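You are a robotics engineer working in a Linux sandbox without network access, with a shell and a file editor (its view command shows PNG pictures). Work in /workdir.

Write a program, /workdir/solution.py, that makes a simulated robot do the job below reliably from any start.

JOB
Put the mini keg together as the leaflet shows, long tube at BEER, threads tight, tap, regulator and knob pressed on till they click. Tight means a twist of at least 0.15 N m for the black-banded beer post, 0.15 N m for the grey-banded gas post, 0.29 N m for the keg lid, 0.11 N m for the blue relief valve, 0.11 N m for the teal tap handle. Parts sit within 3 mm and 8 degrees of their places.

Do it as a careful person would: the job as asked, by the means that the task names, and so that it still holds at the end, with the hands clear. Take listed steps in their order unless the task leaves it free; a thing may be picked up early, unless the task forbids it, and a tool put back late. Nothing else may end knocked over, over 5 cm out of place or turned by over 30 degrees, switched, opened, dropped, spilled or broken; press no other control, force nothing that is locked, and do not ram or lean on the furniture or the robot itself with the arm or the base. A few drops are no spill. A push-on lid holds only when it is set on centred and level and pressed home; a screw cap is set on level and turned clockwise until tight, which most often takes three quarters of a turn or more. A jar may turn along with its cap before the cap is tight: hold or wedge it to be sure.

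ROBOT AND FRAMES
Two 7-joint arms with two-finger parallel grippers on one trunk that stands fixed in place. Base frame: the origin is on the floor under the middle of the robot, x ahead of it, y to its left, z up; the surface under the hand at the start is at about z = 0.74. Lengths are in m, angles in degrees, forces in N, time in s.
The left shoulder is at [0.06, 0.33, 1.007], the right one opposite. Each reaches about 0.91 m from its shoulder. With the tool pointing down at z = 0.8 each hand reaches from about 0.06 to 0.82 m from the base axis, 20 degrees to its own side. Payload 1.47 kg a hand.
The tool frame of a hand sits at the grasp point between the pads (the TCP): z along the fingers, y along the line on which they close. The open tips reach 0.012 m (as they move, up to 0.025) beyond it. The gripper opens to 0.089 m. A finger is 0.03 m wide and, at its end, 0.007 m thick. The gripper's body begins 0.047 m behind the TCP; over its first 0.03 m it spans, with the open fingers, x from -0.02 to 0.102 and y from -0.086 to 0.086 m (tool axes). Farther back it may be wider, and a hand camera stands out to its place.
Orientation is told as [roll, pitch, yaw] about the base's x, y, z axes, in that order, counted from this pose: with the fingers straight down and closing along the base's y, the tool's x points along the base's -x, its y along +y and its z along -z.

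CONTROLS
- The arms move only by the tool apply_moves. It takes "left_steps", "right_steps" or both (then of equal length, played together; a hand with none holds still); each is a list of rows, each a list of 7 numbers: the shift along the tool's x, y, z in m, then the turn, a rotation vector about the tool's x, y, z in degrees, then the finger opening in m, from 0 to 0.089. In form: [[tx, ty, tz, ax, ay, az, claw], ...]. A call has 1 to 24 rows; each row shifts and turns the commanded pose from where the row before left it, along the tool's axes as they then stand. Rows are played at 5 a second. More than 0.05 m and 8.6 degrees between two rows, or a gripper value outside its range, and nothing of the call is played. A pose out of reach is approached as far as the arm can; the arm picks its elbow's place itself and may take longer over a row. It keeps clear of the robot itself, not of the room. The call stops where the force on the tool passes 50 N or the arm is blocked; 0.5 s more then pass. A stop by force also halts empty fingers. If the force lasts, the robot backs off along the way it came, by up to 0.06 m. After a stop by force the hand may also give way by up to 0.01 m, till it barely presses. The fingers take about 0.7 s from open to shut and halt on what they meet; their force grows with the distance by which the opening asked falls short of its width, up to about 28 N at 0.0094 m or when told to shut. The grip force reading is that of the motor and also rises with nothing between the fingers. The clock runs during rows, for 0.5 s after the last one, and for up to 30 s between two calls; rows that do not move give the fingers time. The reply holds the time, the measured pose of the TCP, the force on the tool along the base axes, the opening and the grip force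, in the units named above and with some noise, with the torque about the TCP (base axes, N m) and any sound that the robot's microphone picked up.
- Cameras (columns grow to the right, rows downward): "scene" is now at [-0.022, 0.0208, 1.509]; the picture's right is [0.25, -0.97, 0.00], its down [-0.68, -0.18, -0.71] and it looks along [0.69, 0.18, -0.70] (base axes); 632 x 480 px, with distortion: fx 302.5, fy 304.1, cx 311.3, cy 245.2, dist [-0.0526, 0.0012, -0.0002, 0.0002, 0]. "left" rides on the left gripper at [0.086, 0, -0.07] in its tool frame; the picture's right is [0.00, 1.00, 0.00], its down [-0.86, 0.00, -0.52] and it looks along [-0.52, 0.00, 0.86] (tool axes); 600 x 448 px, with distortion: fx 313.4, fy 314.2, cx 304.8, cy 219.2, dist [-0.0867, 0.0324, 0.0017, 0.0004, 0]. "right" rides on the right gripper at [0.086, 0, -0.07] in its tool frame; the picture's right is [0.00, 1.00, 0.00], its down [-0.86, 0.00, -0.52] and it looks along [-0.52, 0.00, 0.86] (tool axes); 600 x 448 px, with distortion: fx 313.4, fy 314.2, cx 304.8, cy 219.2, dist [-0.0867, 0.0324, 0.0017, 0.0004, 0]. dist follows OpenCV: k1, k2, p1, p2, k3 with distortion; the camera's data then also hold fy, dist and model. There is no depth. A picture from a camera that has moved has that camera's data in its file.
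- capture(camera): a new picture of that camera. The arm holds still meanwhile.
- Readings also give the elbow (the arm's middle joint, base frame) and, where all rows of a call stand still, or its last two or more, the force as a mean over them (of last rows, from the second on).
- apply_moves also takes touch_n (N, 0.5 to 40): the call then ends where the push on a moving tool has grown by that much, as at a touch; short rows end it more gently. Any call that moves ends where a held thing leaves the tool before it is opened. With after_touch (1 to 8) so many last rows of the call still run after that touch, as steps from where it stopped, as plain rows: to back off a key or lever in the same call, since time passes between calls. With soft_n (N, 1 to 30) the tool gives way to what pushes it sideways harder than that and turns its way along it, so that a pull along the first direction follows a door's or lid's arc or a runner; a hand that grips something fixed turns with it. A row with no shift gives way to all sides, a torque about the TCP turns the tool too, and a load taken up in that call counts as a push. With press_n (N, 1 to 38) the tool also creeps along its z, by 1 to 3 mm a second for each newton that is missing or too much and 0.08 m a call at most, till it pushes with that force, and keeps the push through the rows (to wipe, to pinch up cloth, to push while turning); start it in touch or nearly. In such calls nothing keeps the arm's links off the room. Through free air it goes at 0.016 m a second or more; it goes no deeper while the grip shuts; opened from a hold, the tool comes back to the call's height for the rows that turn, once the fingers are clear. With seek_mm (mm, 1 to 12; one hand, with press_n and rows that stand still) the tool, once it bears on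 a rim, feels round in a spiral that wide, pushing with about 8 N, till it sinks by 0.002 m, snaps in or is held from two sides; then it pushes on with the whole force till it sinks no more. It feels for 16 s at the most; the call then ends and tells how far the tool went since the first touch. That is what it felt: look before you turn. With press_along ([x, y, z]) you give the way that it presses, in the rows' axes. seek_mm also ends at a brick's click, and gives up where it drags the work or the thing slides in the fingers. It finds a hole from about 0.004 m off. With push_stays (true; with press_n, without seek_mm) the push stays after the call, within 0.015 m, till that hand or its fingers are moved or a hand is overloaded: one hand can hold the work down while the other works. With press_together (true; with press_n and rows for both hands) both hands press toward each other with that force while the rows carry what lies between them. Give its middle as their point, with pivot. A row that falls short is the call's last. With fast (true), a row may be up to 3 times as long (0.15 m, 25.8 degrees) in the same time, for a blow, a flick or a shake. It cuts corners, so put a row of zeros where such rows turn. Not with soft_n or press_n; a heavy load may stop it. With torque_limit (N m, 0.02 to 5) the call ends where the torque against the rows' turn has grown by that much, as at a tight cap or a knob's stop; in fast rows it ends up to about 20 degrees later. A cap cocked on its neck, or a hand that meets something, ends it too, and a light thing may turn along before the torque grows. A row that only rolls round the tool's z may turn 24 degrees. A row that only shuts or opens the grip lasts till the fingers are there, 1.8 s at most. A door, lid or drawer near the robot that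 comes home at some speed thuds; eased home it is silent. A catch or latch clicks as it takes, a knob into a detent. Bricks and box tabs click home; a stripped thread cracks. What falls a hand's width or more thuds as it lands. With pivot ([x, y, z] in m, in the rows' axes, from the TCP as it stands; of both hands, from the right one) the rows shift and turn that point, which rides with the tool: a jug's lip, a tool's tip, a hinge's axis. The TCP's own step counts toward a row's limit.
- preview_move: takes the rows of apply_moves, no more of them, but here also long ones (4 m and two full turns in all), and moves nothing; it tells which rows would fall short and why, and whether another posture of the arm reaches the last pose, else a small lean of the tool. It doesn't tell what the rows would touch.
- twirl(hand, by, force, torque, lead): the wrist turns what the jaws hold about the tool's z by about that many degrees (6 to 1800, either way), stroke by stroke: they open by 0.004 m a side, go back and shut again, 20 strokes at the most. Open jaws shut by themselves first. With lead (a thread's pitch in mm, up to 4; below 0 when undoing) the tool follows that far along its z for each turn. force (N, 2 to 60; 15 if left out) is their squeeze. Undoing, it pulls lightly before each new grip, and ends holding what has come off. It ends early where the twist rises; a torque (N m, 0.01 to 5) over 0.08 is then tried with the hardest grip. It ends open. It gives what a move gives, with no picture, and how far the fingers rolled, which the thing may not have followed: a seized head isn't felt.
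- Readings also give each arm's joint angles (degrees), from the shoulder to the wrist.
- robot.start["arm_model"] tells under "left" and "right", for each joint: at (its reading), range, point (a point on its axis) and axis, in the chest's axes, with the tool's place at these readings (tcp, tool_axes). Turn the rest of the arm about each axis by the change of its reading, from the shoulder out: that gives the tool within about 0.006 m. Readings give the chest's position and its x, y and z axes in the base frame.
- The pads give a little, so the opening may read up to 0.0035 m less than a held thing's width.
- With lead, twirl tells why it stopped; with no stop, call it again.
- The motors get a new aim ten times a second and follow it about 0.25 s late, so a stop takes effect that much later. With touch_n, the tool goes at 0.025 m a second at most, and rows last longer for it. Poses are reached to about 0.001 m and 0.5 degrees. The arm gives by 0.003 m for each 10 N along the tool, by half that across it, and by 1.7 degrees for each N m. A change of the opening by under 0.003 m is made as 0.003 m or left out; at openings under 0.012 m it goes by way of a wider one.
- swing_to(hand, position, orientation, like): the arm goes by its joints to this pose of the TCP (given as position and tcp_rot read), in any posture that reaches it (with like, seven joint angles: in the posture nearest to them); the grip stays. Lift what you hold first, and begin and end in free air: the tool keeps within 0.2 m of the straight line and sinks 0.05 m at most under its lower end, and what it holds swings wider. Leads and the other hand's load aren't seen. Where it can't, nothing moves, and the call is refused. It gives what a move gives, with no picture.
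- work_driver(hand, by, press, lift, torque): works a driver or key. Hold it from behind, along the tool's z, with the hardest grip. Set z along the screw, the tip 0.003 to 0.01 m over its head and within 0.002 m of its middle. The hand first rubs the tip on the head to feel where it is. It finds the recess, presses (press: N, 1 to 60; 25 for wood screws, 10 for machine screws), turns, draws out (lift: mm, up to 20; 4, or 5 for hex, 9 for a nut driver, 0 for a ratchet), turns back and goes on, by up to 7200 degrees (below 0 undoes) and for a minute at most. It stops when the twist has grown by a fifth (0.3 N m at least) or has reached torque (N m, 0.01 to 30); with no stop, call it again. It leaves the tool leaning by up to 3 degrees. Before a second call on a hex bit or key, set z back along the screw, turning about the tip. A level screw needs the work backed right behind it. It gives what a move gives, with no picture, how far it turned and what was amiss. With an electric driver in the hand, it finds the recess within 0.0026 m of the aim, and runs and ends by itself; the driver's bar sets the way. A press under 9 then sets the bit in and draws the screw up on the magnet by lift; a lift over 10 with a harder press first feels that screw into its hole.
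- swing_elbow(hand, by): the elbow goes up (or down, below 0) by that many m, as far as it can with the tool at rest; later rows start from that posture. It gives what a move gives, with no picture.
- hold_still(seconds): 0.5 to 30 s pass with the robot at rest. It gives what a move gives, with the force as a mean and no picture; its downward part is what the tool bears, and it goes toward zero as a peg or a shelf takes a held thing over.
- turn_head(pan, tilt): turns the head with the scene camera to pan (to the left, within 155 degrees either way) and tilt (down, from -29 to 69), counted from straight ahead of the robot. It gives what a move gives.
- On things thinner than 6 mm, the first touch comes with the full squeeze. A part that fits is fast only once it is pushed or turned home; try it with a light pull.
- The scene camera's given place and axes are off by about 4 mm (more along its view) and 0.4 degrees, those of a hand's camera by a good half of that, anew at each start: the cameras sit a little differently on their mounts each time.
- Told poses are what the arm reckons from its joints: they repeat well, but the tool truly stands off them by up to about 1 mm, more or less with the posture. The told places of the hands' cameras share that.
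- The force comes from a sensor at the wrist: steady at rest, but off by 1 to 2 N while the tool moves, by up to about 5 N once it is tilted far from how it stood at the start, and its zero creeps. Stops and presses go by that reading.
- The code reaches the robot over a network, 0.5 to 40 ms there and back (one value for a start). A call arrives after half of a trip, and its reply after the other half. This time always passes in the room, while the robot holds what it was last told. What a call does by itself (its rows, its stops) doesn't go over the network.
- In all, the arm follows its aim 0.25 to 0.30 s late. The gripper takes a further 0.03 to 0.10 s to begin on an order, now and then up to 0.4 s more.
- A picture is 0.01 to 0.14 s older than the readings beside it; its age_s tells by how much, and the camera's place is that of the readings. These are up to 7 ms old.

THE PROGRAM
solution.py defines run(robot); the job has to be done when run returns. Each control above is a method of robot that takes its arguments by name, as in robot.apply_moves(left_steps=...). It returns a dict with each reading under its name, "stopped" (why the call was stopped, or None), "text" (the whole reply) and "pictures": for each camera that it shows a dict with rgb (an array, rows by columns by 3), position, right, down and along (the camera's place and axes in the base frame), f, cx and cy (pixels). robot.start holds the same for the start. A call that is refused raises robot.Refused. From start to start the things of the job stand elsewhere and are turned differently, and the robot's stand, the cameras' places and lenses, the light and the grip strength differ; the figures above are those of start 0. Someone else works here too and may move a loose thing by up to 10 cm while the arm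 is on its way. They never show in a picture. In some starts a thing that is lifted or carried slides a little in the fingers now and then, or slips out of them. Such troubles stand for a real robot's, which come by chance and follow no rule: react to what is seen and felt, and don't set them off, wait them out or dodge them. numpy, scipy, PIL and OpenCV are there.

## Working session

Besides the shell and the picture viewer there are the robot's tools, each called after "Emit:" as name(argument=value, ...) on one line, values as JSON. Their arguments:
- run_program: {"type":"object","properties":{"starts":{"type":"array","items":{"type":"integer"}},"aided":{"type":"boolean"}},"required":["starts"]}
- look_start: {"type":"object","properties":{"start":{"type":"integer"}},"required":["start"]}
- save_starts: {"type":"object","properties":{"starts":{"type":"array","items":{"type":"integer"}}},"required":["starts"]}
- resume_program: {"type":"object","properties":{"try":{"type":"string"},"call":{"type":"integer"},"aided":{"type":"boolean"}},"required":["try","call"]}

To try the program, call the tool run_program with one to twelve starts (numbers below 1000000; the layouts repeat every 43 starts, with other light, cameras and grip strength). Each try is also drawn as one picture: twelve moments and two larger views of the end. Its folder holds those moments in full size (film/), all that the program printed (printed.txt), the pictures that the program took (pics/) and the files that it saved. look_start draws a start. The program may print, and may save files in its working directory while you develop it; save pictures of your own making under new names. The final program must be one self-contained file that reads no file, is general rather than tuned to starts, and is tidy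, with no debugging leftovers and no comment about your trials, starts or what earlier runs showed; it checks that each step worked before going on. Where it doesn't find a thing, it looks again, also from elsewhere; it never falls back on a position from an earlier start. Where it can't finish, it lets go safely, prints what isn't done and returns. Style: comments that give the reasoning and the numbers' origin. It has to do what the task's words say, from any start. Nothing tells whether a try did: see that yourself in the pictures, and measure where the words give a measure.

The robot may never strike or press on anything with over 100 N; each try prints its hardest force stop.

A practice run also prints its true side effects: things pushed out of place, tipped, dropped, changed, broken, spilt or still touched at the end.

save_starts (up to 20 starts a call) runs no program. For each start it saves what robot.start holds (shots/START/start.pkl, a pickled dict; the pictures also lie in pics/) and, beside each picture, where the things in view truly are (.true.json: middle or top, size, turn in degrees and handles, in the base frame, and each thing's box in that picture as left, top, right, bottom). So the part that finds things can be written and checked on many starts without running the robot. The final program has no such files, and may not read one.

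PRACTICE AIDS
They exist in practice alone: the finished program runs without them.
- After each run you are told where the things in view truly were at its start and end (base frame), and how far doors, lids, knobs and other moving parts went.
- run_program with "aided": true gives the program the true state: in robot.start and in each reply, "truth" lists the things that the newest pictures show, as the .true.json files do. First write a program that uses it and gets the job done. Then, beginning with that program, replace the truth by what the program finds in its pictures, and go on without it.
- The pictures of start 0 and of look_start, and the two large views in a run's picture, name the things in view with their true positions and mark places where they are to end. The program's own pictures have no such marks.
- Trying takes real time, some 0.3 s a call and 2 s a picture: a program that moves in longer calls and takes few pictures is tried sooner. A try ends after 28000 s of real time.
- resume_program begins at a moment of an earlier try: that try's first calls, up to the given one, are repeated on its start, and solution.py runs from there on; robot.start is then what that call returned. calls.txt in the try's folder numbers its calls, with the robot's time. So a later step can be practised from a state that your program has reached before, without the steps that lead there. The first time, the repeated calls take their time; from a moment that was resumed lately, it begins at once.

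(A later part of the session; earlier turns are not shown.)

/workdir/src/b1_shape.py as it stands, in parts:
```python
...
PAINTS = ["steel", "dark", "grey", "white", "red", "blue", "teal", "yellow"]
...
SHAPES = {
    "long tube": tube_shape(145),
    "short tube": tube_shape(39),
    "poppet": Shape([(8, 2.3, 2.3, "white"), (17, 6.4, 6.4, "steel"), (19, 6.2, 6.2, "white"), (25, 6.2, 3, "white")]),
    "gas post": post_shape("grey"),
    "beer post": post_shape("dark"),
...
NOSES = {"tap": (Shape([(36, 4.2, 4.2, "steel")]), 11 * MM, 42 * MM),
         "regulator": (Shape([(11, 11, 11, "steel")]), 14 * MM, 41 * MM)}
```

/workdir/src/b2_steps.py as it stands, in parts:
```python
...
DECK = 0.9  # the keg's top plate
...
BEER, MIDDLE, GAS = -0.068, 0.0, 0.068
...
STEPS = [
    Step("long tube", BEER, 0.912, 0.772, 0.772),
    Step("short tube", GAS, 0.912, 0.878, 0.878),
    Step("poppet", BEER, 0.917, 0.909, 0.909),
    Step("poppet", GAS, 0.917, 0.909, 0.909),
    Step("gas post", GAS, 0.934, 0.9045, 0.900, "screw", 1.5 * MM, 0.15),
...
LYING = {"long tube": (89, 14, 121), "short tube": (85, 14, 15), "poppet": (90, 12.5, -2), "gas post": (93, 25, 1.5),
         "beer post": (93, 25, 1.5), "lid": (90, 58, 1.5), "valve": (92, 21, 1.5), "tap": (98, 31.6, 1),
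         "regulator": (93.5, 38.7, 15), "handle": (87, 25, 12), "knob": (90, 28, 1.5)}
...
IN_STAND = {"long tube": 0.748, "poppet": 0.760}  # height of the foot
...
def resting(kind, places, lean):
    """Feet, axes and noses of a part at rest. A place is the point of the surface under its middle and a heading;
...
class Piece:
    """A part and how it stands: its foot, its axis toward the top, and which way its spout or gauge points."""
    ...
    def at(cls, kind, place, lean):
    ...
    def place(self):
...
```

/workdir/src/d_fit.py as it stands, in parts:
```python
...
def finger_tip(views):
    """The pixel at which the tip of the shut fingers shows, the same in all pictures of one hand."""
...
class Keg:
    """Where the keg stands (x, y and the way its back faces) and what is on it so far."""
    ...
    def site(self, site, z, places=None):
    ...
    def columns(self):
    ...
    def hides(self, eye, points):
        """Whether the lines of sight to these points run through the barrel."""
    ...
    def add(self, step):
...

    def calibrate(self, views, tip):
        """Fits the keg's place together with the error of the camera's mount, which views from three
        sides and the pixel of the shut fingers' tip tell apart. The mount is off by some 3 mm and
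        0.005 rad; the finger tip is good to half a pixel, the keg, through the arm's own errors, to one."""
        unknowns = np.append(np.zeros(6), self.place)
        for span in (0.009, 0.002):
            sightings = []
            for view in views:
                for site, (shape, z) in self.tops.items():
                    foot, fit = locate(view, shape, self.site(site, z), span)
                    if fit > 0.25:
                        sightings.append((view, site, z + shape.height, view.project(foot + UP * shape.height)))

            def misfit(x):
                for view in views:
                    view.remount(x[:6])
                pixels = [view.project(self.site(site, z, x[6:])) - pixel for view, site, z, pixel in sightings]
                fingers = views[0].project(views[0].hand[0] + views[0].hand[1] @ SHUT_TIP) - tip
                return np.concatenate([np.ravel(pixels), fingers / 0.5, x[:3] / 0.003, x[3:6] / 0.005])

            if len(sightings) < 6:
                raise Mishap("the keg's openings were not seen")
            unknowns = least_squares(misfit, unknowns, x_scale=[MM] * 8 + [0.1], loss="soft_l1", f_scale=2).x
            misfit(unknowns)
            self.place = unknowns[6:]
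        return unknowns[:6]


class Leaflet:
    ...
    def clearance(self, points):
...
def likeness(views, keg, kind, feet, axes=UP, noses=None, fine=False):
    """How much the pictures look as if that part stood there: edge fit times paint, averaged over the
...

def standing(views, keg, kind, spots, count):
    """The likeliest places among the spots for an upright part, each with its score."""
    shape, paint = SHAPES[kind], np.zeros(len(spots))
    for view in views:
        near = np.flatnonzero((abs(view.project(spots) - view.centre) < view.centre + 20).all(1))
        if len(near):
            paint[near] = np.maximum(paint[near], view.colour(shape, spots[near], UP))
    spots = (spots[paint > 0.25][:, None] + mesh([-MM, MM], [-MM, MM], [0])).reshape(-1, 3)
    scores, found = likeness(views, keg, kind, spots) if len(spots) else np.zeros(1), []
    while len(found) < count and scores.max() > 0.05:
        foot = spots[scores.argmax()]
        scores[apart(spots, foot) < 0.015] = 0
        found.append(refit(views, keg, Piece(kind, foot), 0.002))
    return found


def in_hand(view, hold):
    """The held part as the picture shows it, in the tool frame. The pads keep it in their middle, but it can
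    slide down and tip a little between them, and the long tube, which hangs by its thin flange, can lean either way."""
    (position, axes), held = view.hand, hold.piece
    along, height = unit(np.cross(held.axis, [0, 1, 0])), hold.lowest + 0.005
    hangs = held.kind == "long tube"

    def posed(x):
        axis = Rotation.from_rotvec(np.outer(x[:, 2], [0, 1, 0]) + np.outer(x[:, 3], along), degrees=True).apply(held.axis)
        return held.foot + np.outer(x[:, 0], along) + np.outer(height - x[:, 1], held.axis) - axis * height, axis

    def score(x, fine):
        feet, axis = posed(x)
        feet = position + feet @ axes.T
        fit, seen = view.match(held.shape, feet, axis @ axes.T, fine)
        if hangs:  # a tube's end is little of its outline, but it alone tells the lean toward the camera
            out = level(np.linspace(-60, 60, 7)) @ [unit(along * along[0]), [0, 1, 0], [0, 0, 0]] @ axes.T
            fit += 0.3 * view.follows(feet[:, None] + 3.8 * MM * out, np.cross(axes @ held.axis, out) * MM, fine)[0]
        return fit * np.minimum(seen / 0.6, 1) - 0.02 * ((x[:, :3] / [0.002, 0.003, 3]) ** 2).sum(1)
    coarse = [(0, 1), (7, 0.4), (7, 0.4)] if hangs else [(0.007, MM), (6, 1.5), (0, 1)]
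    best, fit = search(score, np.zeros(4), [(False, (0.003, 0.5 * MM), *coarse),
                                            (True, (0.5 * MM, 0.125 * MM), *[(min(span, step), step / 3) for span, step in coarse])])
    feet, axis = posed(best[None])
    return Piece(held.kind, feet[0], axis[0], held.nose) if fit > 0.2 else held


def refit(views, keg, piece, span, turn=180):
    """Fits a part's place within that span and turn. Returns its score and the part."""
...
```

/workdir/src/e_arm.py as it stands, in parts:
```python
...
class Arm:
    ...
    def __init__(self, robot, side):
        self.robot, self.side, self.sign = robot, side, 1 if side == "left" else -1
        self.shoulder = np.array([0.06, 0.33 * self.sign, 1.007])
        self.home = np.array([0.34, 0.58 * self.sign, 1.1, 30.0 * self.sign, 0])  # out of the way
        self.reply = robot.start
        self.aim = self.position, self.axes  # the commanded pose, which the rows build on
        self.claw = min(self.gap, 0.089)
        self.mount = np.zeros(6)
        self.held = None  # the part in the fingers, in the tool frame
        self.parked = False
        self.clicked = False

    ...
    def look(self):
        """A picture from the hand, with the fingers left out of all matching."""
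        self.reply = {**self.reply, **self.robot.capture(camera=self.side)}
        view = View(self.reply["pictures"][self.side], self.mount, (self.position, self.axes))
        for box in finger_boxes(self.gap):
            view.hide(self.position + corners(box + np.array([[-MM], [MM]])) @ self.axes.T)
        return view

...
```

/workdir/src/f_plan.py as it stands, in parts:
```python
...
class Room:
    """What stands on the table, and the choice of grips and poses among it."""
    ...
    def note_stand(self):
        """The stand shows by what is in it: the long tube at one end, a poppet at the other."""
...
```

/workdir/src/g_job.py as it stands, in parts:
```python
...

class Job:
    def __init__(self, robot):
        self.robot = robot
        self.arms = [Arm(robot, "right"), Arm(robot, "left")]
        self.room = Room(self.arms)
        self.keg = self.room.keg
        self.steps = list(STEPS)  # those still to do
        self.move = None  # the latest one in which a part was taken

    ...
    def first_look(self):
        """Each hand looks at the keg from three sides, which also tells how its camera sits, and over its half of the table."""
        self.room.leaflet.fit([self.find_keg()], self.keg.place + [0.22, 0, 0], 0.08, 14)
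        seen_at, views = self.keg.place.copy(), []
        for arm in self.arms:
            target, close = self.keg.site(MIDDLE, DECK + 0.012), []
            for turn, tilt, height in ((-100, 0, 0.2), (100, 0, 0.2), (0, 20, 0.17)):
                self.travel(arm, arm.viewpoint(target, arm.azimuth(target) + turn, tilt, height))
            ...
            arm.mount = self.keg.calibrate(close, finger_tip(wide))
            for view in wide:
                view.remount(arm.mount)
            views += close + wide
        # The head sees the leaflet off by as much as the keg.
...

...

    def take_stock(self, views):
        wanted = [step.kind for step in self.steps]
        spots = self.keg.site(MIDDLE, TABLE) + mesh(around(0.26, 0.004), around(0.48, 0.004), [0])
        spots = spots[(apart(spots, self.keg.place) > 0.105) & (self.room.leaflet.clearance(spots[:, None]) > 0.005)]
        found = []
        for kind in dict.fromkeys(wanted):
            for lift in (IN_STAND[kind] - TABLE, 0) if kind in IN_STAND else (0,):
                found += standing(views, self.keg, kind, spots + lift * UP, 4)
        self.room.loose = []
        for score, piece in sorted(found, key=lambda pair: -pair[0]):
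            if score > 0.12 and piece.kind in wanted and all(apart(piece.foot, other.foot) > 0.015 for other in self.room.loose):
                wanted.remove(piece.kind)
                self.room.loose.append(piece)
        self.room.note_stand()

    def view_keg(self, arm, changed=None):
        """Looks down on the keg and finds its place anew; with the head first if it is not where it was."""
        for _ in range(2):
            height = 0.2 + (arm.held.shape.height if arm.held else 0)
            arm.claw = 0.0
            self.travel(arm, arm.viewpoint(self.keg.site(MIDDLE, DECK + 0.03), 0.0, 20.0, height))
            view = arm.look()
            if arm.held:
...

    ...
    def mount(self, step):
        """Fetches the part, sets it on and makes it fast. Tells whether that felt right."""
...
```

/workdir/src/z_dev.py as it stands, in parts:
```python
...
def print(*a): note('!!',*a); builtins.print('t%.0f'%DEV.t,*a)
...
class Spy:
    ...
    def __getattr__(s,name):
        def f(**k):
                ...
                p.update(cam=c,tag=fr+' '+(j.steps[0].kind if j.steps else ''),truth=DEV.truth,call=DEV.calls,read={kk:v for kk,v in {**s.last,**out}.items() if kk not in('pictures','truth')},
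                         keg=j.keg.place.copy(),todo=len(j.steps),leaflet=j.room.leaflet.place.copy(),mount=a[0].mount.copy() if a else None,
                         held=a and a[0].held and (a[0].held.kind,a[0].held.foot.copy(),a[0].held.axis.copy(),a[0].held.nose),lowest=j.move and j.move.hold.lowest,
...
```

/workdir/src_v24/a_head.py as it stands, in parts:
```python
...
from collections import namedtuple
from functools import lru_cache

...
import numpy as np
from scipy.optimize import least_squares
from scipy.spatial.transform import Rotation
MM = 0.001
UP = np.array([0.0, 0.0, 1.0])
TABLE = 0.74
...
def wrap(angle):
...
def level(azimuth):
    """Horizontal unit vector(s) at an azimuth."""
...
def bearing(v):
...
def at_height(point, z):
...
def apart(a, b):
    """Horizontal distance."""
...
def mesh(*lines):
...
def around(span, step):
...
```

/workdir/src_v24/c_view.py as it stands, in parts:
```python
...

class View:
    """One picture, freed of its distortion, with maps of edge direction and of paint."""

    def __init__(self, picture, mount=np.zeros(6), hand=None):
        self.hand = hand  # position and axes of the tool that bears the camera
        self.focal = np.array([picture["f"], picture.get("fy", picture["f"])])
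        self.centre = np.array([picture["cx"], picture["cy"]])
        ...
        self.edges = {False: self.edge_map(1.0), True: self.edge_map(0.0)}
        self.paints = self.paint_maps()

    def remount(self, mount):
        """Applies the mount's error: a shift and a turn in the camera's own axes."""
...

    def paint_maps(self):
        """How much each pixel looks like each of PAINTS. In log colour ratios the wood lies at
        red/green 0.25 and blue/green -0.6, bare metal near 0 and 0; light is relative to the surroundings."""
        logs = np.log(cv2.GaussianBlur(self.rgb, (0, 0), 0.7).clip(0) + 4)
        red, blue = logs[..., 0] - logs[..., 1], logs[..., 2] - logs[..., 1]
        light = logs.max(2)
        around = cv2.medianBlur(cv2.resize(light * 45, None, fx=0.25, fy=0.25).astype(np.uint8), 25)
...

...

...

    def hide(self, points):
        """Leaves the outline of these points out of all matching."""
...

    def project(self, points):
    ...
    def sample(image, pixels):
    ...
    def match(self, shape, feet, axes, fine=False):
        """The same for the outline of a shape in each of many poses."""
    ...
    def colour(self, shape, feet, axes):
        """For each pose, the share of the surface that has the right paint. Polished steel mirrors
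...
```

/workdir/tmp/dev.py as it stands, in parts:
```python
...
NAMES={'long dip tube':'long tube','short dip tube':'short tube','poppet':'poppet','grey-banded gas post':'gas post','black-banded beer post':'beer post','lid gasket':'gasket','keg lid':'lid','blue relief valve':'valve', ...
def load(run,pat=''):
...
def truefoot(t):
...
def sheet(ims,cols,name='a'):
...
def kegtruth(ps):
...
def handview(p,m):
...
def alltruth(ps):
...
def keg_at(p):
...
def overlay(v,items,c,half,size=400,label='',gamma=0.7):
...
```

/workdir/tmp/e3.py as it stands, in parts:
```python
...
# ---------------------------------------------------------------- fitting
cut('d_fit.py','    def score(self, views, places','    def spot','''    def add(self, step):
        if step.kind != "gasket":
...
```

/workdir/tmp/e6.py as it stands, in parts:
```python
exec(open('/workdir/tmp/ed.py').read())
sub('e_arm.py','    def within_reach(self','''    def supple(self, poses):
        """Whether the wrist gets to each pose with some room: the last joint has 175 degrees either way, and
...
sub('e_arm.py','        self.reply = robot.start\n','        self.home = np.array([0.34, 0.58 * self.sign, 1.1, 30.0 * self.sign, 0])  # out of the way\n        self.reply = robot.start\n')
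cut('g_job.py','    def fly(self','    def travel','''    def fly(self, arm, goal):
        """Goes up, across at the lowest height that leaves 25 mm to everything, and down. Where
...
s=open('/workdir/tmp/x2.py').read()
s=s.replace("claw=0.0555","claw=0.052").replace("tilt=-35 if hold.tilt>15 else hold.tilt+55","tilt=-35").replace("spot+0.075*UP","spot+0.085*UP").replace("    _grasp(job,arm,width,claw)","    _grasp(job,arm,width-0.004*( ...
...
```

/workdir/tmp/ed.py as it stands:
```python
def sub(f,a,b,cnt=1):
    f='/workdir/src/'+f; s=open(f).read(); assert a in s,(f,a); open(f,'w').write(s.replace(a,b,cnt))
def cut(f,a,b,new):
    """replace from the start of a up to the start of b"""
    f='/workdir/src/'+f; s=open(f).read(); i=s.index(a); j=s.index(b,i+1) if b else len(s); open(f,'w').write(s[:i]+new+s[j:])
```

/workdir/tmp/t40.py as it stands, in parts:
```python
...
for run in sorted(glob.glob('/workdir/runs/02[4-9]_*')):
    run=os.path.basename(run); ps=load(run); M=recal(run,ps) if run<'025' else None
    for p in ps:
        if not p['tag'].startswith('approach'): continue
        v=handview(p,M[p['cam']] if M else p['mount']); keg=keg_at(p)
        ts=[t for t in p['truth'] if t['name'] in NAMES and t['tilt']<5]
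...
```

View /workdir/tmp/a.png

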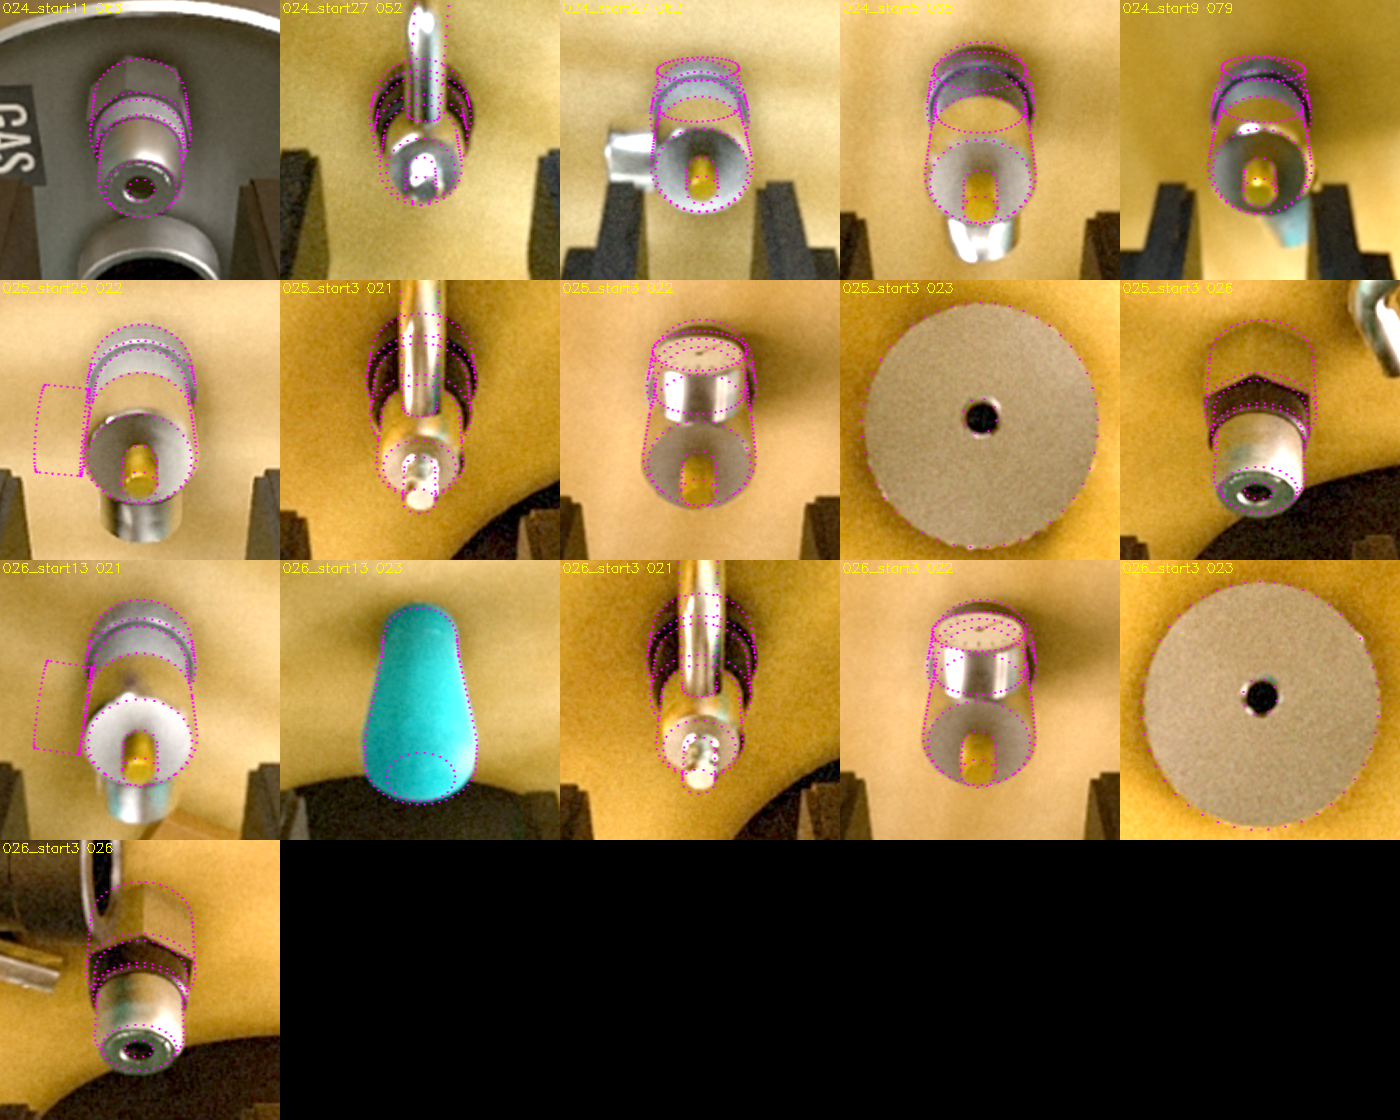

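```bash
cd /workdir; ls runs | tr '\n' ' '; cat > tmp/t41.py <<'E'
exec(open('/workdir/tmp/dev.py').read())
import os
seen=set()
for run in sorted(glob.glob('/workdir/runs/0[12]*_*'))[::-1]:
    run=os.path.basename(run); st=run.split('_')[1]
    if st in seen or not glob.glob('/workdir/runs/%s/p012.pkl'%run): continue
    seen.add(st); ps=[pickle.load(open(f,'rb')) for f in sorted(glob.glob('/workdir/runs/%s/p0[01]*.pkl'%run))]
    k=kegtruth(ps) if ps[0].get('truth') or ps[1].get('truth') else None
    if k is None: continue
    out=[]
    for side in('right','left'):
        D=[];W=[]
        for p in ps:
            if p['cam']!=side: continue
            v=View(p); L=np.log(v.rgb.clip(0)+4)
            P=k+0.05*level(np.r_[np.arange(-50,50,5.),np.arange(160,200,5.)]); px=v.project(P); ok=((px>5)&(px<[595,250])).all(1)
            if ok.sum()>8: D.append(np.median(L[px[ok,1].astype(int),px[ok,0].astype(int)],0))
            P=at_height(k,0.74)+mesh(around(0.15,0.01),around(0.4,0.01),[0]); P=P[apart(P,k)>0.2]; px=v.project(P); ok=((px>5)&(px<[595,250])).all(1)
            if ok.sum()>300: W.append(np.median(L[px[ok,1].astype(int),px[ok,0].astype(int)],0))
        f=lambda A:np.array([[a[0]-a[1],a[2]-a[1]] for a in A])
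        if D and W: out.append('%s deck %s sd %s wood %s sd %s diff %s'%(side[0],np.median(f(D),0).round(2),f(D).std(0).round(2),np.median(f(W),0).round(2),f(W).std(0).round(2),(np.median(f(W),0)-np.median(f(D),0)).round(2)))
    print(run,' | '.join(out))
E
python3 tmp/t41.py
```

```text
003_start0 004_start0 005_start0 006_start6 007_start6 008_start14 009_start14 010_start14 011_start14 012_start14 013_start14 014_start14 015_start0 015_start11 015_start19 015_start2 015_start21 015_start26 015_start27 015_start9 016_start2 017_start0 017_start14 018_start14 019_start14 020_start14 021_start14 022_start0 022_start14 023_start0 023_start14 024_start11 024_start2 024_start21 024_start26 024_start27 024_start5 024_start6 024_start9 025_start13 025_start19 025_start25 025_start3 026_start13 026_start19 026_start25 026_start3 026_start3 r deck [ 0.18 -0.25] sd [0.01 0.03] wood [ 0.36 -0.8 ] sd [0.01 0.03] diff [ 0.19 -0.55] | l deck [ 0.12 -0.26] sd [0.03 0.05] wood [ 0.3  -0.64] sd [0.02 0.08] diff [ 0.18 -0.38]
026_start25 r deck [ 0.09 -0.27] sd [0.01 0.09] wood [ 0.26 -0.57] sd [0.01 0.05] diff [ 0.16 -0.3 ] | l deck [ 0.03 -0.26] sd [0.04 0.07] wood [ 0.24 -0.63] sd [0.02 0.09] diff [ 0.21 -0.37]
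026_start19 r deck [ 0.1  -0.16] sd [0.02 0.03] wood [ 0.3  -0.61] sd [0.03 0.04] diff [ 0.2  -0.45] | l deck [ 0.1  -0.15] sd [0.01 0.03] wood [ 0.28 -0.49] sd [0.06 0.1 ] diff [ 0.18 -0.34]
026_start13 r deck [ 0.07 -0.16] sd [0.01 0.03] wood [ 0.25 -0.56] sd [0.01 0.06] diff [ 0.18 -0.39] | l deck [ 0.05 -0.23] sd [0.02 0.04] wood [ 0.25 -0.57] sd [0.02 0.06] diff [ 0.2  -0.34]
024_start9 r deck [-0.03 -0.05] sd [0.02 0.02] wood [ 0.28 -0.72] sd [0.03 0.1 ] diff [ 0.31 -0.67] | l deck [-0.04 -0.05] sd [0.04 0.04] wood [ 0.27 -0.57] sd [0.06 0.14] diff [ 0.31 -0.52]
024_start6 r deck [-0.01 -0.03] sd [0.01 0.01] wood [ 0.21 -0.51] sd [0.02 0.06] diff [ 0.21 -0.48] | l deck [ 0.07 -0.09] sd [0.01 0.02] wood [ 0.29 -0.49] sd [0.03 0.08] diff [ 0.22 -0.4 ]
024_start5 r deck [ 0.04 -0.05] sd [0.01 0.02] wood [ 0.27 -0.78] sd [0.02 0.09] diff [ 0.24 -0.73] | l deck [ 0.06 -0.1 ] sd [0.03 0.01] wood [ 0.3  -0.74] sd [0.06 0.17] diff [ 0.24 -0.64]
024_start27 r deck [-0.05 -0.04] sd [0.02 0.01] wood [ 0.19 -0.56] sd [0.01 0.04] diff [ 0.24 -0.52] | l deck [ 0.01 -0.08] sd [0.03 0.02] wood [ 0.25 -0.57] sd [0.01 0.06] diff [ 0.24 -0.49]
024_start26 r deck [-0.01 -0.06] sd [0.01 0.02] wood [ 0.26 -0.69] sd [0.04 0.05] diff [ 0.27 -0.64] | l deck [-0.03 -0.04] sd [0.03 0.02] wood [ 0.22 -0.45] sd [0.04 0.13] diff [ 0.25 -0.4 ]
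024_start21 r deck [ 0.02 -0.12] sd [0.01 0.03] wood [ 0.21 -0.46] sd [0.01 0.03] diff [ 0.19 -0.34] | l deck [ 0.03 -0.13] sd [0.02 0.01] wood [ 0.24 -0.46] sd [0.02 0.03] diff [ 0.21 -0.33]
024_start2 r deck [ 0.08 -0.12] sd [0.02 0.04] wood [ 0.28 -0.59] sd [0.01 0.02] diff [ 0.2  -0.48] | l deck [ 0.12 -0.15] sd [0.02 0.01] wood [ 0.31 -0.6 ] sd [0.01 0.04] diff [ 0.19 -0.45]
024_start11 r deck [ 0.07 -0.14] sd [0.01 0.06] wood [ 0.3  -0.81] sd [0.01 0.03] diff [ 0.22 -0.67] | l deck [ 0.11 -0.21] sd [0.01 0.06] wood [ 0.33 -0.94] sd [0.03 0.11] diff [ 0.22 -0.74]
023_start14 r deck [ 0.08 -0.15] sd [0.01 0.05] wood [ 0.26 -0.54] sd [0.01 0.08] diff [ 0.18 -0.39] | l deck [ 0.05 -0.09] sd [0.02 0.04] wood [ 0.24 -0.52] sd [0.02 0.07] diff [ 0.19 -0.43]
023_start0 r deck [ 0.   -0.06] sd [0.02 0.03] wood [ 0.24 -0.72] sd [0.01 0.05] diff [ 0.24 -0.66] | l deck [ 0.02 -0.1 ] sd [0.02 0.02] wood [ 0.25 -0.55] sd [0.03 0.13] diff [ 0.24 -0.44]
```

```bash
cd /workdir; cat > tmp/p1.py <<'E'
exec(open('/workdir/tmp/ed.py').read())
sub('a_head.py','from functools import lru_cache','from functools import cached_property, lru_cache')
sub('a_head.py','from scipy.optimize import least_squares','from scipy.optimize import least_squares, linear_sum_assignment')
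sub('c_view.py','''    def __init__(self, picture, mount=np.zeros(6), hand=None):
        self.hand = hand  # position and axes of the tool that bears the camera
''','''    def __init__(self, picture, mount=np.zeros(6), hand=None, cast=np.zeros(2)):
        self.hand = hand  # position and axes of the tool that bears the camera
        self.cast = cast  # the tint of bare metal, as this camera sees it in this light
''')
sub('c_view.py','''        self.paints = self.paint_maps()
''','''        logs = np.log(cv2.GaussianBlur(self.rgb, (0, 0), 0.7).clip(0) + 4)
        self.light, self.tint = logs.max(2), logs[..., ::2] - logs[..., 1:2]  # red and blue over green
''')
cut('c_view.py','    def paint_maps(self):','    def hide(self','''    @cached_property
    def paints(self):
        """How much each pixel looks like each of PAINTS. The wood's tint lies at about WOOD from that of
        bare metal, less where it shines; so its tint, like the light, is taken from the surroundings."""
        def surroundings(image, scale):
            small = cv2.resize(image * scale, None, fx=0.25, fy=0.25).clip(0, 255).astype(np.uint8)
            return cv2.resize(cv2.medianBlur(small, 25), image.shape[::-1]) / np.float32(scale)

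        def ramp(value, low, high):
            return np.clip((value - low) / (high - low), 0, 1)

        light, (red, blue) = self.light - surroundings(self.light, 45), np.moveaxis(self.tint - self.cast, 2, 0).astype(np.float32)
        woody = (red * WOOD[0] + blue * WOOD[1]) / (WOOD @ WOOD)
        wood = np.maximum(surroundings(woody, 100), 0.6)
        plain = ramp(woody / wood, 0.7, 0.35) * ramp(blue, 0.55, 0.35) * ramp(abs(red), 0.3, 0.18)
        return np.stack([plain * ramp(light, -1.8, -1.3), ramp(light, -0.45, -1.0),
                         np.maximum(plain, ramp(light, -0.2, -0.6) * ramp(red, 0.35, 0.25)), plain * ramp(light, -0.2, 0.15),
                         ramp(red, 0.55, 0.75), ramp(blue, 0.3, 0.55) * ramp(red, -0.15, -0.4),
                         ramp(red, -0.3, -0.6) * ramp(abs(blue - 0.1), 0.45, 0.25),
                         ramp(woody - wood, 0.5, 1.2) * ramp(light, -0.25, 0.05) * ramp(red, 0.42, 0.3)]).astype(np.float32)

''')
sub('c_view.py','class View:','''WOOD = np.array([0.22, -0.5])


class View:''')
sub('d_fit.py','''    def calibrate(self, views, tip):''','''    def cast(self, views):
        """The tint of the bare plate before and behind the neck."""
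        points = self.site(MIDDLE, DECK) + 0.05 * level(self.place[2] + np.append(around(45, 5), 180 + around(20, 5)))
        pixels = [view.project(points)[None] for view in views]
        return np.median(np.vstack([view.sample(view.tint, at)[view.sample(view.open, at) > 0.9] for view, at in zip(views, pixels)]), 0)

    def calibrate(self, views, tip):''')
sub('e_arm.py','''        self.mount = np.zeros(6)
''','''        self.mount, self.cast = np.zeros(6), np.zeros(2)  # how its camera sits and tints
''')
sub('e_arm.py','self.mount, (self.position, self.axes))','self.mount, (self.position, self.axes), self.cast)')
sub('g_job.py','''            for view in wide:
                view.remount(arm.mount)
''','''            arm.cast = self.keg.cast(close)
            for view in close + wide:
                view.remount(arm.mount)
                view.cast = arm.cast
''')
sub('z_dev.py','mount=a[0].mount.copy() if a else None,','mount=a[0].mount.copy() if a else None,cast=a[0].cast.copy() if a else None,')
E
python3 tmp/p1.py
cat >> tmp/dev.py <<'E'

def cal(run,ps=None):
    """mount and cast per side, keg place"""
    import os
    f='/workdir/tmp/cal_%s.pkl'%run
    if os.path.exists(f): return pickle.load(open(f,'rb'))
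    ps=ps or load(run); out={}
    for side in('right','left'):
        mine=[p for p in ps if p['cam']==side][:7]; vs=[handview(p,np.zeros(6)) for p in mine]; k=Keg(); k.place=mine[3]['keg'].copy()
        m=k.calibrate(vs[:3],finger_tip(vs[3:])); out[side]=(m,k.cast(vs[:3])); out['keg']=k.place
    pickle.dump(out,open(f,'wb')); return out
def hv(p,C):
    v=handview(p,C[p['cam']][0]); v.cast=C[p['cam']][1]; v.truth=p['truth']; return v
def runs(pat):
    import os
    return [os.path.basename(r) for r in sorted(glob.glob('/workdir/runs/'+pat)) if os.path.exists(r+'/p015.pkl')]
E
sed -i "s/run=os.path.basename(run); ps=load(run); M=recal(run,ps) if run<'025' else None/run=os.path.basename(run); ps=load(run); C=cal(run,ps)/; s/v=handview(p,M\[p\['cam'\]\] if M else p\['mount'\])/v=hv(p,C)/" tmp/t40.py; python3 tmp/t40.py
```

```text
024_start11 066 gas post s 0.46 fit 0.62 seen 1.00 col 0.96 err 2.8 nose 0 [False]
024_start2 056 regulator s 0.23 fit 0.55 seen 1.00 col 0.66 err 1.3 nose -172 [False]
024_start27 062 regulator s 0.33 fit 0.61 seen 0.98 col 0.84 err 0.2 nose -88 [False]
024_start5 065 regulator s 0.33 fit 0.58 seen 1.00 col 0.89 err 1.3 nose 180 [False]
024_start9 079 regulator s 0.28 fit 0.69 seen 0.95 col 0.65 err 0.2 nose 148 [False]
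025_start25 022 regulator s 0.28 fit 0.63 seen 1.00 col 0.73 err 0.8 nose -96 [False]
025_start3 023 lid s 0.19 fit 0.58 seen 1.00 col 0.42 err 0.2 nose 0 [False]
026_start3 023 lid s 0.18 fit 0.56 seen 1.00 col 0.41 err 1.1 nose 0 [False]
026_start3 026 beer post s 0.19 fit 0.53 seen 1.00 col 0.47 err 0.8 nose 0 [False]
long tube 8 score min 0.42 med 0.44 err med 1.4 max 1.7
short tube 8 score min 0.31 med 0.35 err med 0.9 max 2.3
poppet 16 score min 0.42 med 0.52 err med 1.1 max 2.2
gas post 22 score min 0.34 med 0.45 err med 1.0 max 2.8
beer post 14 score min 0.19 med 0.35 err med 0.6 max 1.6
gasket 14 score min 0.52 med 0.56 err med 0.9 max 1.3
lid 16 score min 0.18 med 0.51 err med 0.7 max 1.5
valve 12 score min 0.54 med 0.57 err med 0.8 max 1.2
tap 10 score min 0.21 med 0.30 err med 1.1 max 2.3
regulator 14 score min 0.23 med 0.30 err med 1.0 max 1.7
handle 7 score min 0.51 med 0.57 err med 1.5 max 2.4
knob 6 score min 0.55 med 0.60 err med 0.5 max 2.2
```

```bash
cd /workdir; cat > tmp/p2.py <<'E'
exec(open('/workdir/tmp/ed.py').read())
cut('d_fit.py','def standing(','def in_hand(','''def best_of(views, points, measure):
    """The most that any view that shows a point gives for it."""
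    most = np.zeros(len(points))
    for view in views:
        near = np.flatnonzero((abs(view.project(points) - view.centre) < view.centre + 10).all(1))
        if len(near):
            most[near] = np.maximum(most[near], measure(view, near))
    return most


def occupied(views, keg, spots):
    """The spots over which, at the height of a lying part, most views show something else than wood."""
    total, count = np.zeros(len(spots)), np.full(len(spots), 0.3)
    for view in views:
        pixels = np.round(view.project(spots + 0.009 * UP)).astype(int)
        near = np.flatnonzero(((pixels >= 0) & (pixels < view.open.shape[::-1])).all(1) & ~keg.hides(view.position, spots + MM * UP))
        column, row = pixels[near].T
        total[near] += (cv2.dilate(view.paints.max(0), np.ones((5, 5))) * view.open)[row, column]
        count[near] += view.open[row, column]
    return spots[total / count > 0.5]


def sightings(views, keg, kind, spots, lean):
    """The likeliest places among the spots for a part that leans that far, each with its score."""
    shape = SHAPES[kind]
    headings = np.arange(0, 360, np.degrees(0.008 / shape.height)) if lean % 180 else [0]
    places = np.column_stack([np.repeat(spots, len(headings), 0), np.tile(headings, len(spots))])
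    feet, axes, _ = resting(kind, places, lean)
    paint = best_of(views, feet, lambda view, near: view.colour(shape, feet[near], axes[near]))
    places = places[np.argsort(-paint)[:min(6000, (paint > 0.25).sum())]]
    if not len(places):
        return []
    places = (places[:, None] + mesh([-MM, MM], [-MM, MM], [0], [0])).reshape(-1, 4)
    scores, found = likeness(views, keg, kind, *resting(kind, places, lean)[:2]), []
    while len(found) < 4 and scores.max() > 0.05:
        place = places[scores.argmax()]
        scores[(apart(places, place) < 0.015) & (abs(wrap(places[:, 3] - place[3])) < 90)] = 0
        found.append(refit(views, keg, Piece.at(kind, place, lean), 0.002))
    return found


def share_out(found, kinds):
    """Gives each kind one of the sighted things, so that the scores' sum is highest. Returns scores and parts."""
    things, scores, pieces = [], np.zeros((len(kinds), len(found))), {}
    for score, piece in sorted(found, key=lambda pair: -pair[0]):
        core = piece.foot + piece.axis * np.linspace(0, piece.shape.height, 9)[:, None]
        same = [index for index, other in enumerate(things) if clearance(core[None], other.columns())[0] < piece.shape.radius / 2]
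        things += [] if same else [piece]
        thing = same[0] if same else len(things) - 1
        for row in np.flatnonzero(np.array(kinds) == piece.kind):
            if (row, thing) not in pieces:
                scores[row, thing], pieces[row, thing] = score, piece
    return [(scores[pair], pieces[pair]) for pair in zip(*linear_sum_assignment(-scores)) if pair in pieces]


''')
cut('g_job.py','    def take_stock(','    def view_keg(','''    def take_stock(self, views):
        """Finds the parts that are still loose: upright first, and those that are in doubt then also fallen over."""
        wanted = [step.kind for step in self.steps]
        spots = self.keg.site(MIDDLE, TABLE) + mesh(around(0.26, 0.004), around(0.48, 0.004), [0])
        spots = spots[(apart(spots, self.keg.place) > 0.105) & (self.room.leaflet.clearance(spots[:, None]) > 0.005)]
        found = []
        for kind in dict.fromkeys(wanted):
            for lift in (IN_STAND[kind] - TABLE, 0) if kind in IN_STAND else (0,):
                found += sightings(views, self.keg, kind, spots + lift * UP, 0)
        doubtful, spots = list(wanted), occupied(views, self.keg, spots)
        for score, piece in share_out(found, wanted):
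            if score > SURE:
                doubtful.remove(piece.kind)
                spots = spots[clearance(spots[:, None], piece.columns()) > 0]
        for kind in set(doubtful) & set(LYING):
            for lean in (LYING[kind][0], -LYING[kind][0] if kind in NOSES else 180):
                found += sightings(views, self.keg, kind, spots, lean)
        self.found = found
        self.room.loose = [piece for score, piece in share_out(found, wanted) if score > 0.12]
        self.room.note_stand()

''')
sub('g_job.py','class Job:','SURE = 0.3\n\n\nclass Job:')
E
python3 tmp/p2.py
cat > tmp/t42.py <<'E'
exec(open('/workdir/tmp/dev.py').read())
import os
from multiprocessing import Pool
def boxmid(q): return q.middle+(0 if q.nose is None else q.nose*{'tap':0.016,'regulator':0.0045}[q.kind])
class R: start=None
def sets(run,ps):
    hand=[p for p in ps if p['cam']!='scene']
    yield 'first',hand[:14]
    rest=hand[14:]; cur=[]
    for p in rest+[None]:
        if p and p['tag'].startswith('sweep'): cur.append(p)
        else:
            if len(cur)>=8: yield cur[0]['no'],cur[:8]
            if len(cur)>=16: yield cur[0]['no']+'+',cur[:16]
            cur=[]
def job_for(run,ps,C,S):
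    j=Job.__new__(Job); j.room=Room([]); j.keg=j.room.keg; last=S[-1]
    k=keg_at(last); j.keg.tops=k.tops; j.keg.place=C['keg'] if S[0]['no']<'005' else last['keg']
    j.room.leaflet.place=ps[15]['leaflet'] if 'leaflet' in ps[15] else np.array([2.,0,0]); j.steps=STEPS[len(STEPS)-last['todo']:]
    return j
def one(run):
    ps=load(run); C=cal(run,ps); out=[]; rows=[]
    for name,S in sets(run,ps):
        j=job_for(run,ps,C,S); vs=[hv(p,C) for p in S]; t0=time.time(); j.take_stock(vs); dt=time.time()-t0
        T={}
        for p in S:
            for t in p['truth']:
                if t['name'] in NAMES and NAMES[t['name']] in [s.kind for s in j.steps] and not(apart(np.array(t['centre']),j.keg.place)<0.1): T[(t['name'],tuple(np.round(t['centre'],2)))]=t
        T=list(T.values()); msg=[]
        def ok(q,t): return NAMES[t['name']]==q.kind and np.linalg.norm(boxmid(q)-t['centre'])<0.007 and abs(abs(q.lean)-t['tilt'])<25
        for t in T:
            kind=NAMES[t['name']]; m=[q for q in j.room.loose if ok(q,t)]; sc=max([s for s,q in j.found if ok(q,t)],default=0)
            dn=wrap(bearing(m[0].nose)-t['yaw']+90) if m and m[0].nose is not None and t['tilt']<5 else 0
            rival=max([(s,q.kind,round(q.lean)) for s,q in j.found if np.linalg.norm(q.middle-t['centre'])<0.03 and not ok(q,t)],default=(0,'',0))
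            rows.append((kind,t['tilt']>8,True,sc,dn))
            if not m or abs(dn)>6 or t['tilt']>8: msg.append('  %s %s tilt %d rel %s score %.2f nose %.0f rival %.2f %s %d'%('ok' if m else 'MISSED',kind,t['tilt'],(np.array(t['centre'])-j.keg.site(0,0.74)).round(3),sc,dn,*rival))
        for s,q in j.found:
            if not any(np.linalg.norm(q.middle-t['centre'])<0.04 for t in T):
                rows.append((q.kind,not q.upright,False,s,0))
                if q in j.room.loose or s>0.22: msg.append('  %s %s lean %d rel %s %.2f'%('FALSE' if q in j.room.loose else 'ghost',q.kind,q.lean,(q.middle-j.keg.site(0,0.74)).round(3),s))
        out.append('\n'.join(['%s %s %.0fs'%(run,name,dt)]+msg))
    return '\n'.join(out),rows
if __name__=='__main__':
    cv2.setNumThreads(1); rs=sum([runs(a) for a in sys.argv[1:]],[]); rows=[]
    with Pool(2) as P:
        for o,r in P.imap(one,rs): print(o,flush=True); rows+=r
    for k in SHAPES:
        for ly in (False,True):
            a=sorted(r[3] for r in rows if r[:3]==(k,ly,True)); b=sorted(r[3] for r in rows if r[:3]==(k,ly,False))
            if a or b: print('%-10s %s'%(k,'lying' if ly else 'up   '),'true',np.round(a[:3],2),'med %.2f'%(np.median(a) if a else 0),'false',np.round(b[-3:],2))
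E
OMP_NUM_THREADS=1 python3 tmp/t42.py '02[46]_*'
```

```text
< truncated: earlier output is in /tmp/bash_jobs.1000/ee400167b34f/stdout >
s post lean 93 rel [-0.05   0.148  0.013] 0.18
024_start11 076 25s
  MISSED gas post tilt 0 rel [-0.022  0.159  0.183] score 0.00 nose 0 rival 0.00  0
  FALSE gas post lean 180 rel [-0.106  0.015  0.02 ] 0.20
024_start2 first 61s
  MISSED regulator tilt 0 rel [ 0.061 -0.35   0.032] score 0.00 nose 0 rival 0.12 tap 0
  FALSE regulator lean 0 rel [ 0.2   -0.483  0.032] 0.12
024_start2 034 21s
  MISSED regulator tilt 0 rel [ 0.059 -0.351  0.032] score 0.00 nose 0 rival 0.11 tap 0
  FALSE regulator lean 93 rel [ 0.21  -0.463  0.015] 0.15
  FALSE beer post lean 93 rel [-0.25   0.179  0.013] 0.12
024_start2 048 17s
  MISSED regulator tilt 0 rel [ 0.059 -0.345  0.032] score 0.00 nose 0 rival 0.10 tap 0
  FALSE regulator lean 93 rel [ 0.21  -0.456  0.015] 0.16
  FALSE lid lean 90 rel [ 0.24  -0.448  0.029] 0.21
024_start2 058 11s
  FALSE regulator lean 93 rel [ 0.21  -0.457  0.015] 0.16
024_start21 first 67s
  MISSED beer post tilt 0 rel [0.096 0.134 0.02 ] score 0.41 nose 0 rival 0.33 gas post 0
  MISSED gas post tilt 0 rel [ 0.154 -0.005  0.02 ] score 0.00 nose 0 rival 0.25 beer post 0
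  MISSED regulator tilt 0 rel [ 0.063 -0.329  0.032] score 0.00 nose 0 rival 0.17 gas post 0
  FALSE regulator lean 93 rel [-0.248  0.455  0.015] 0.14
024_start21 028 19s
  MISSED regulator tilt 0 rel [ 0.062 -0.329  0.032] score 0.00 nose 0 rival 0.11 tap 0
  FALSE regulator lean 0 rel [ 0.264 -0.461  0.032] 0.14
024_start21 028+ 41s
  MISSED regulator tilt 0 rel [ 0.062 -0.329  0.032] score 0.00 nose 0 rival 0.11 tap 0
  FALSE regulator lean 0 rel [ 0.264 -0.461  0.032] 0.16
024_start26 first 64s
  MISSED regulator tilt 0 rel [ 0.041 -0.174  0.032] score 0.00 nose 0 rival 0.13 tap 0
024_start26 039 9s
024_start26 057 14s
024_start26 067 11s
  FALSE regulator lean 0 rel [ 0.262 -0.466  0.032] 0.14
024_start27 first 52s
  MISSED regulator tilt 0 rel [ 0.227 -0.275  0.032] score 0.00 nose 0 rival 0.14 tap 0
  FALSE regulator lean -93 rel [ 0.214 -0.46   0.015] 0.13
024_start27 044 14s
  MISSED regulator tilt 0 rel [ 0.23  -0.279  0.032] score 0.00 nose 0 rival 0.14 tap 0
  FALSE regulator lean 0 rel [ 0.263 -0.466  0.032] 0.14
024_start27 054 19s
  ok tap tilt 99 rel [ 0.162 -0.063  0.01 ] score 0.34 nose 0 rival 0.26 tap -98
  MISSED regulator tilt 0 rel [ 0.23  -0.279  0.032] score 0.00 nose 0 rival 0.13 tap 0
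  FALSE regulator lean 0 rel [ 0.264 -0.465  0.032] 0.13
024_start27 064 10s
  FALSE regulator lean 0 rel [ 0.263 -0.466  0.032] 0.14
024_start5 first 66s
024_start5 057 19s
  ok tap tilt 99 rel [-0.119 -0.01   0.01 ] score 0.26 nose 0 rival 0.17 regulator -94
024_start5 067 11s
  FALSE regulator lean -93 rel [-0.124 -0.028  0.015] 0.18
024_start6 first 62s
  MISSED beer post tilt 0 rel [-0.119  0.199  0.02 ] score 0.41 nose 0 rival 0.34 gas post 0
  MISSED gas post tilt 0 rel [-0.081  0.345  0.02 ] score 0.00 nose 0 rival 0.33 beer post 0
  MISSED regulator tilt 0 rel [ 0.025 -0.291  0.032] score 0.00 nose 0 rival 0.13 tap 0
  FALSE regulator lean -93 rel [ 0.212 -0.464  0.015] 0.13
024_start6 052 22s
  ok tap tilt 99 rel [ 0.073 -0.158  0.01 ] score 0.35 nose 0 rival 0.25 tap -98
  MISSED regulator tilt 0 rel [ 0.026 -0.291  0.032] score 0.00 nose 0 rival 0.09 tap 0
  FALSE regulator lean 93 rel [ 0.211 -0.46   0.015] 0.15
024_start6 061 11s
  MISSED regulator tilt 93 rel [ 0.093 -0.35   0.014] score 0.37 nose 0 rival 0.37 regulator -94
024_start9 first 67s
024_start9 018 34s
  ok regulator tilt 0 rel [ 0.121 -0.274  0.032] score 0.14 nose -81 rival 0.10 tap 0
  FALSE long tube lean 89 rel [ 0.251 -0.48   0.006] 0.31
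  ghost long tube lean 89 rel [ 0.24  -0.467  0.006] 0.29
024_start9 046 14s
024_start9 061 16s
  FALSE lid lean 90 rel [-0.256 -0.13   0.029] 0.26
  ghost lid lean 90 rel [ 0.243 -0.449  0.029] 0.25
  ghost lid lean 90 rel [ 0.26  -0.454  0.029] 0.25
  ghost lid lean 90 rel [-0.253 -0.13   0.029] 0.22
024_start9 071 18s
024_start9 081 9s
  ok regulator tilt 93 rel [-0.042  0.12   0.014] score 0.27 nose 0 rival 0.26 regulator 94
Still running in the background as job /tmp/bash_jobs.1000/ee400167b34f (pid 6508).
```

```bash
cd /workdir; kill -- -$(cat /tmp/bash_jobs.1000/ee400167b34f/pid); cat > tmp/t43.py <<'E'
exec(open('/workdir/tmp/dev.py').read())
ims=[]
for run,kind in (('024_start2','regulator'),('024_start21','gas post'),('024_start6','gas post'),('024_start27','regulator'),('024_start6','beer post')):
    ps=load(run); C=cal(run,ps); S=[p for p in ps if p['cam']!='scene'][:14]; vs=[hv(p,C) for p in S]; keg=Keg(); keg.place=C['keg']
    t=[t for t in alltruth(S) if NAMES[t['name']]==kind][0]; f=truefoot(t); sh=SHAPES[kind]
    s,q=refit(vs,keg,Piece(kind,f,UP,level(t['yaw']-90.) if kind in NOSES else None),0.003); print(run,kind,'%.2f'%s,(q.foot-f).round(4)); n=0
    for v in vs:
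        fit,seen=v.match(sh,q.foot[None],UP); col=v.colour(sh,q.foot[None],UP); h=keg.hides(v.position,q.foot[None]+0.8*sh.height*UP)
        if seen[0]>0.6 and not h[0] and n<7:
            n+=1; ims.append(overlay(v,[],v.project(q.middle),35,200,'f%.2f c%.2f'%(fit[0],col[0])))
    ims+=[ims[0]*0]*(7-n)
sheet(ims,7)
E
python3 tmp/t43.py
```

```text
024_start2 regulator 0.25 [ 0.0007 -0.0003  0.    ]
024_start21 gas post 0.27 [-0.0007  0.0014  0.    ]
024_start6 gas post 0.37 [-0.0028  0.0007  0.    ]
024_start27 regulator 0.24 [0.     0.0007 0.    ]
024_start6 beer post 0.41 [-0.0021  0.0007  0.    ]
```

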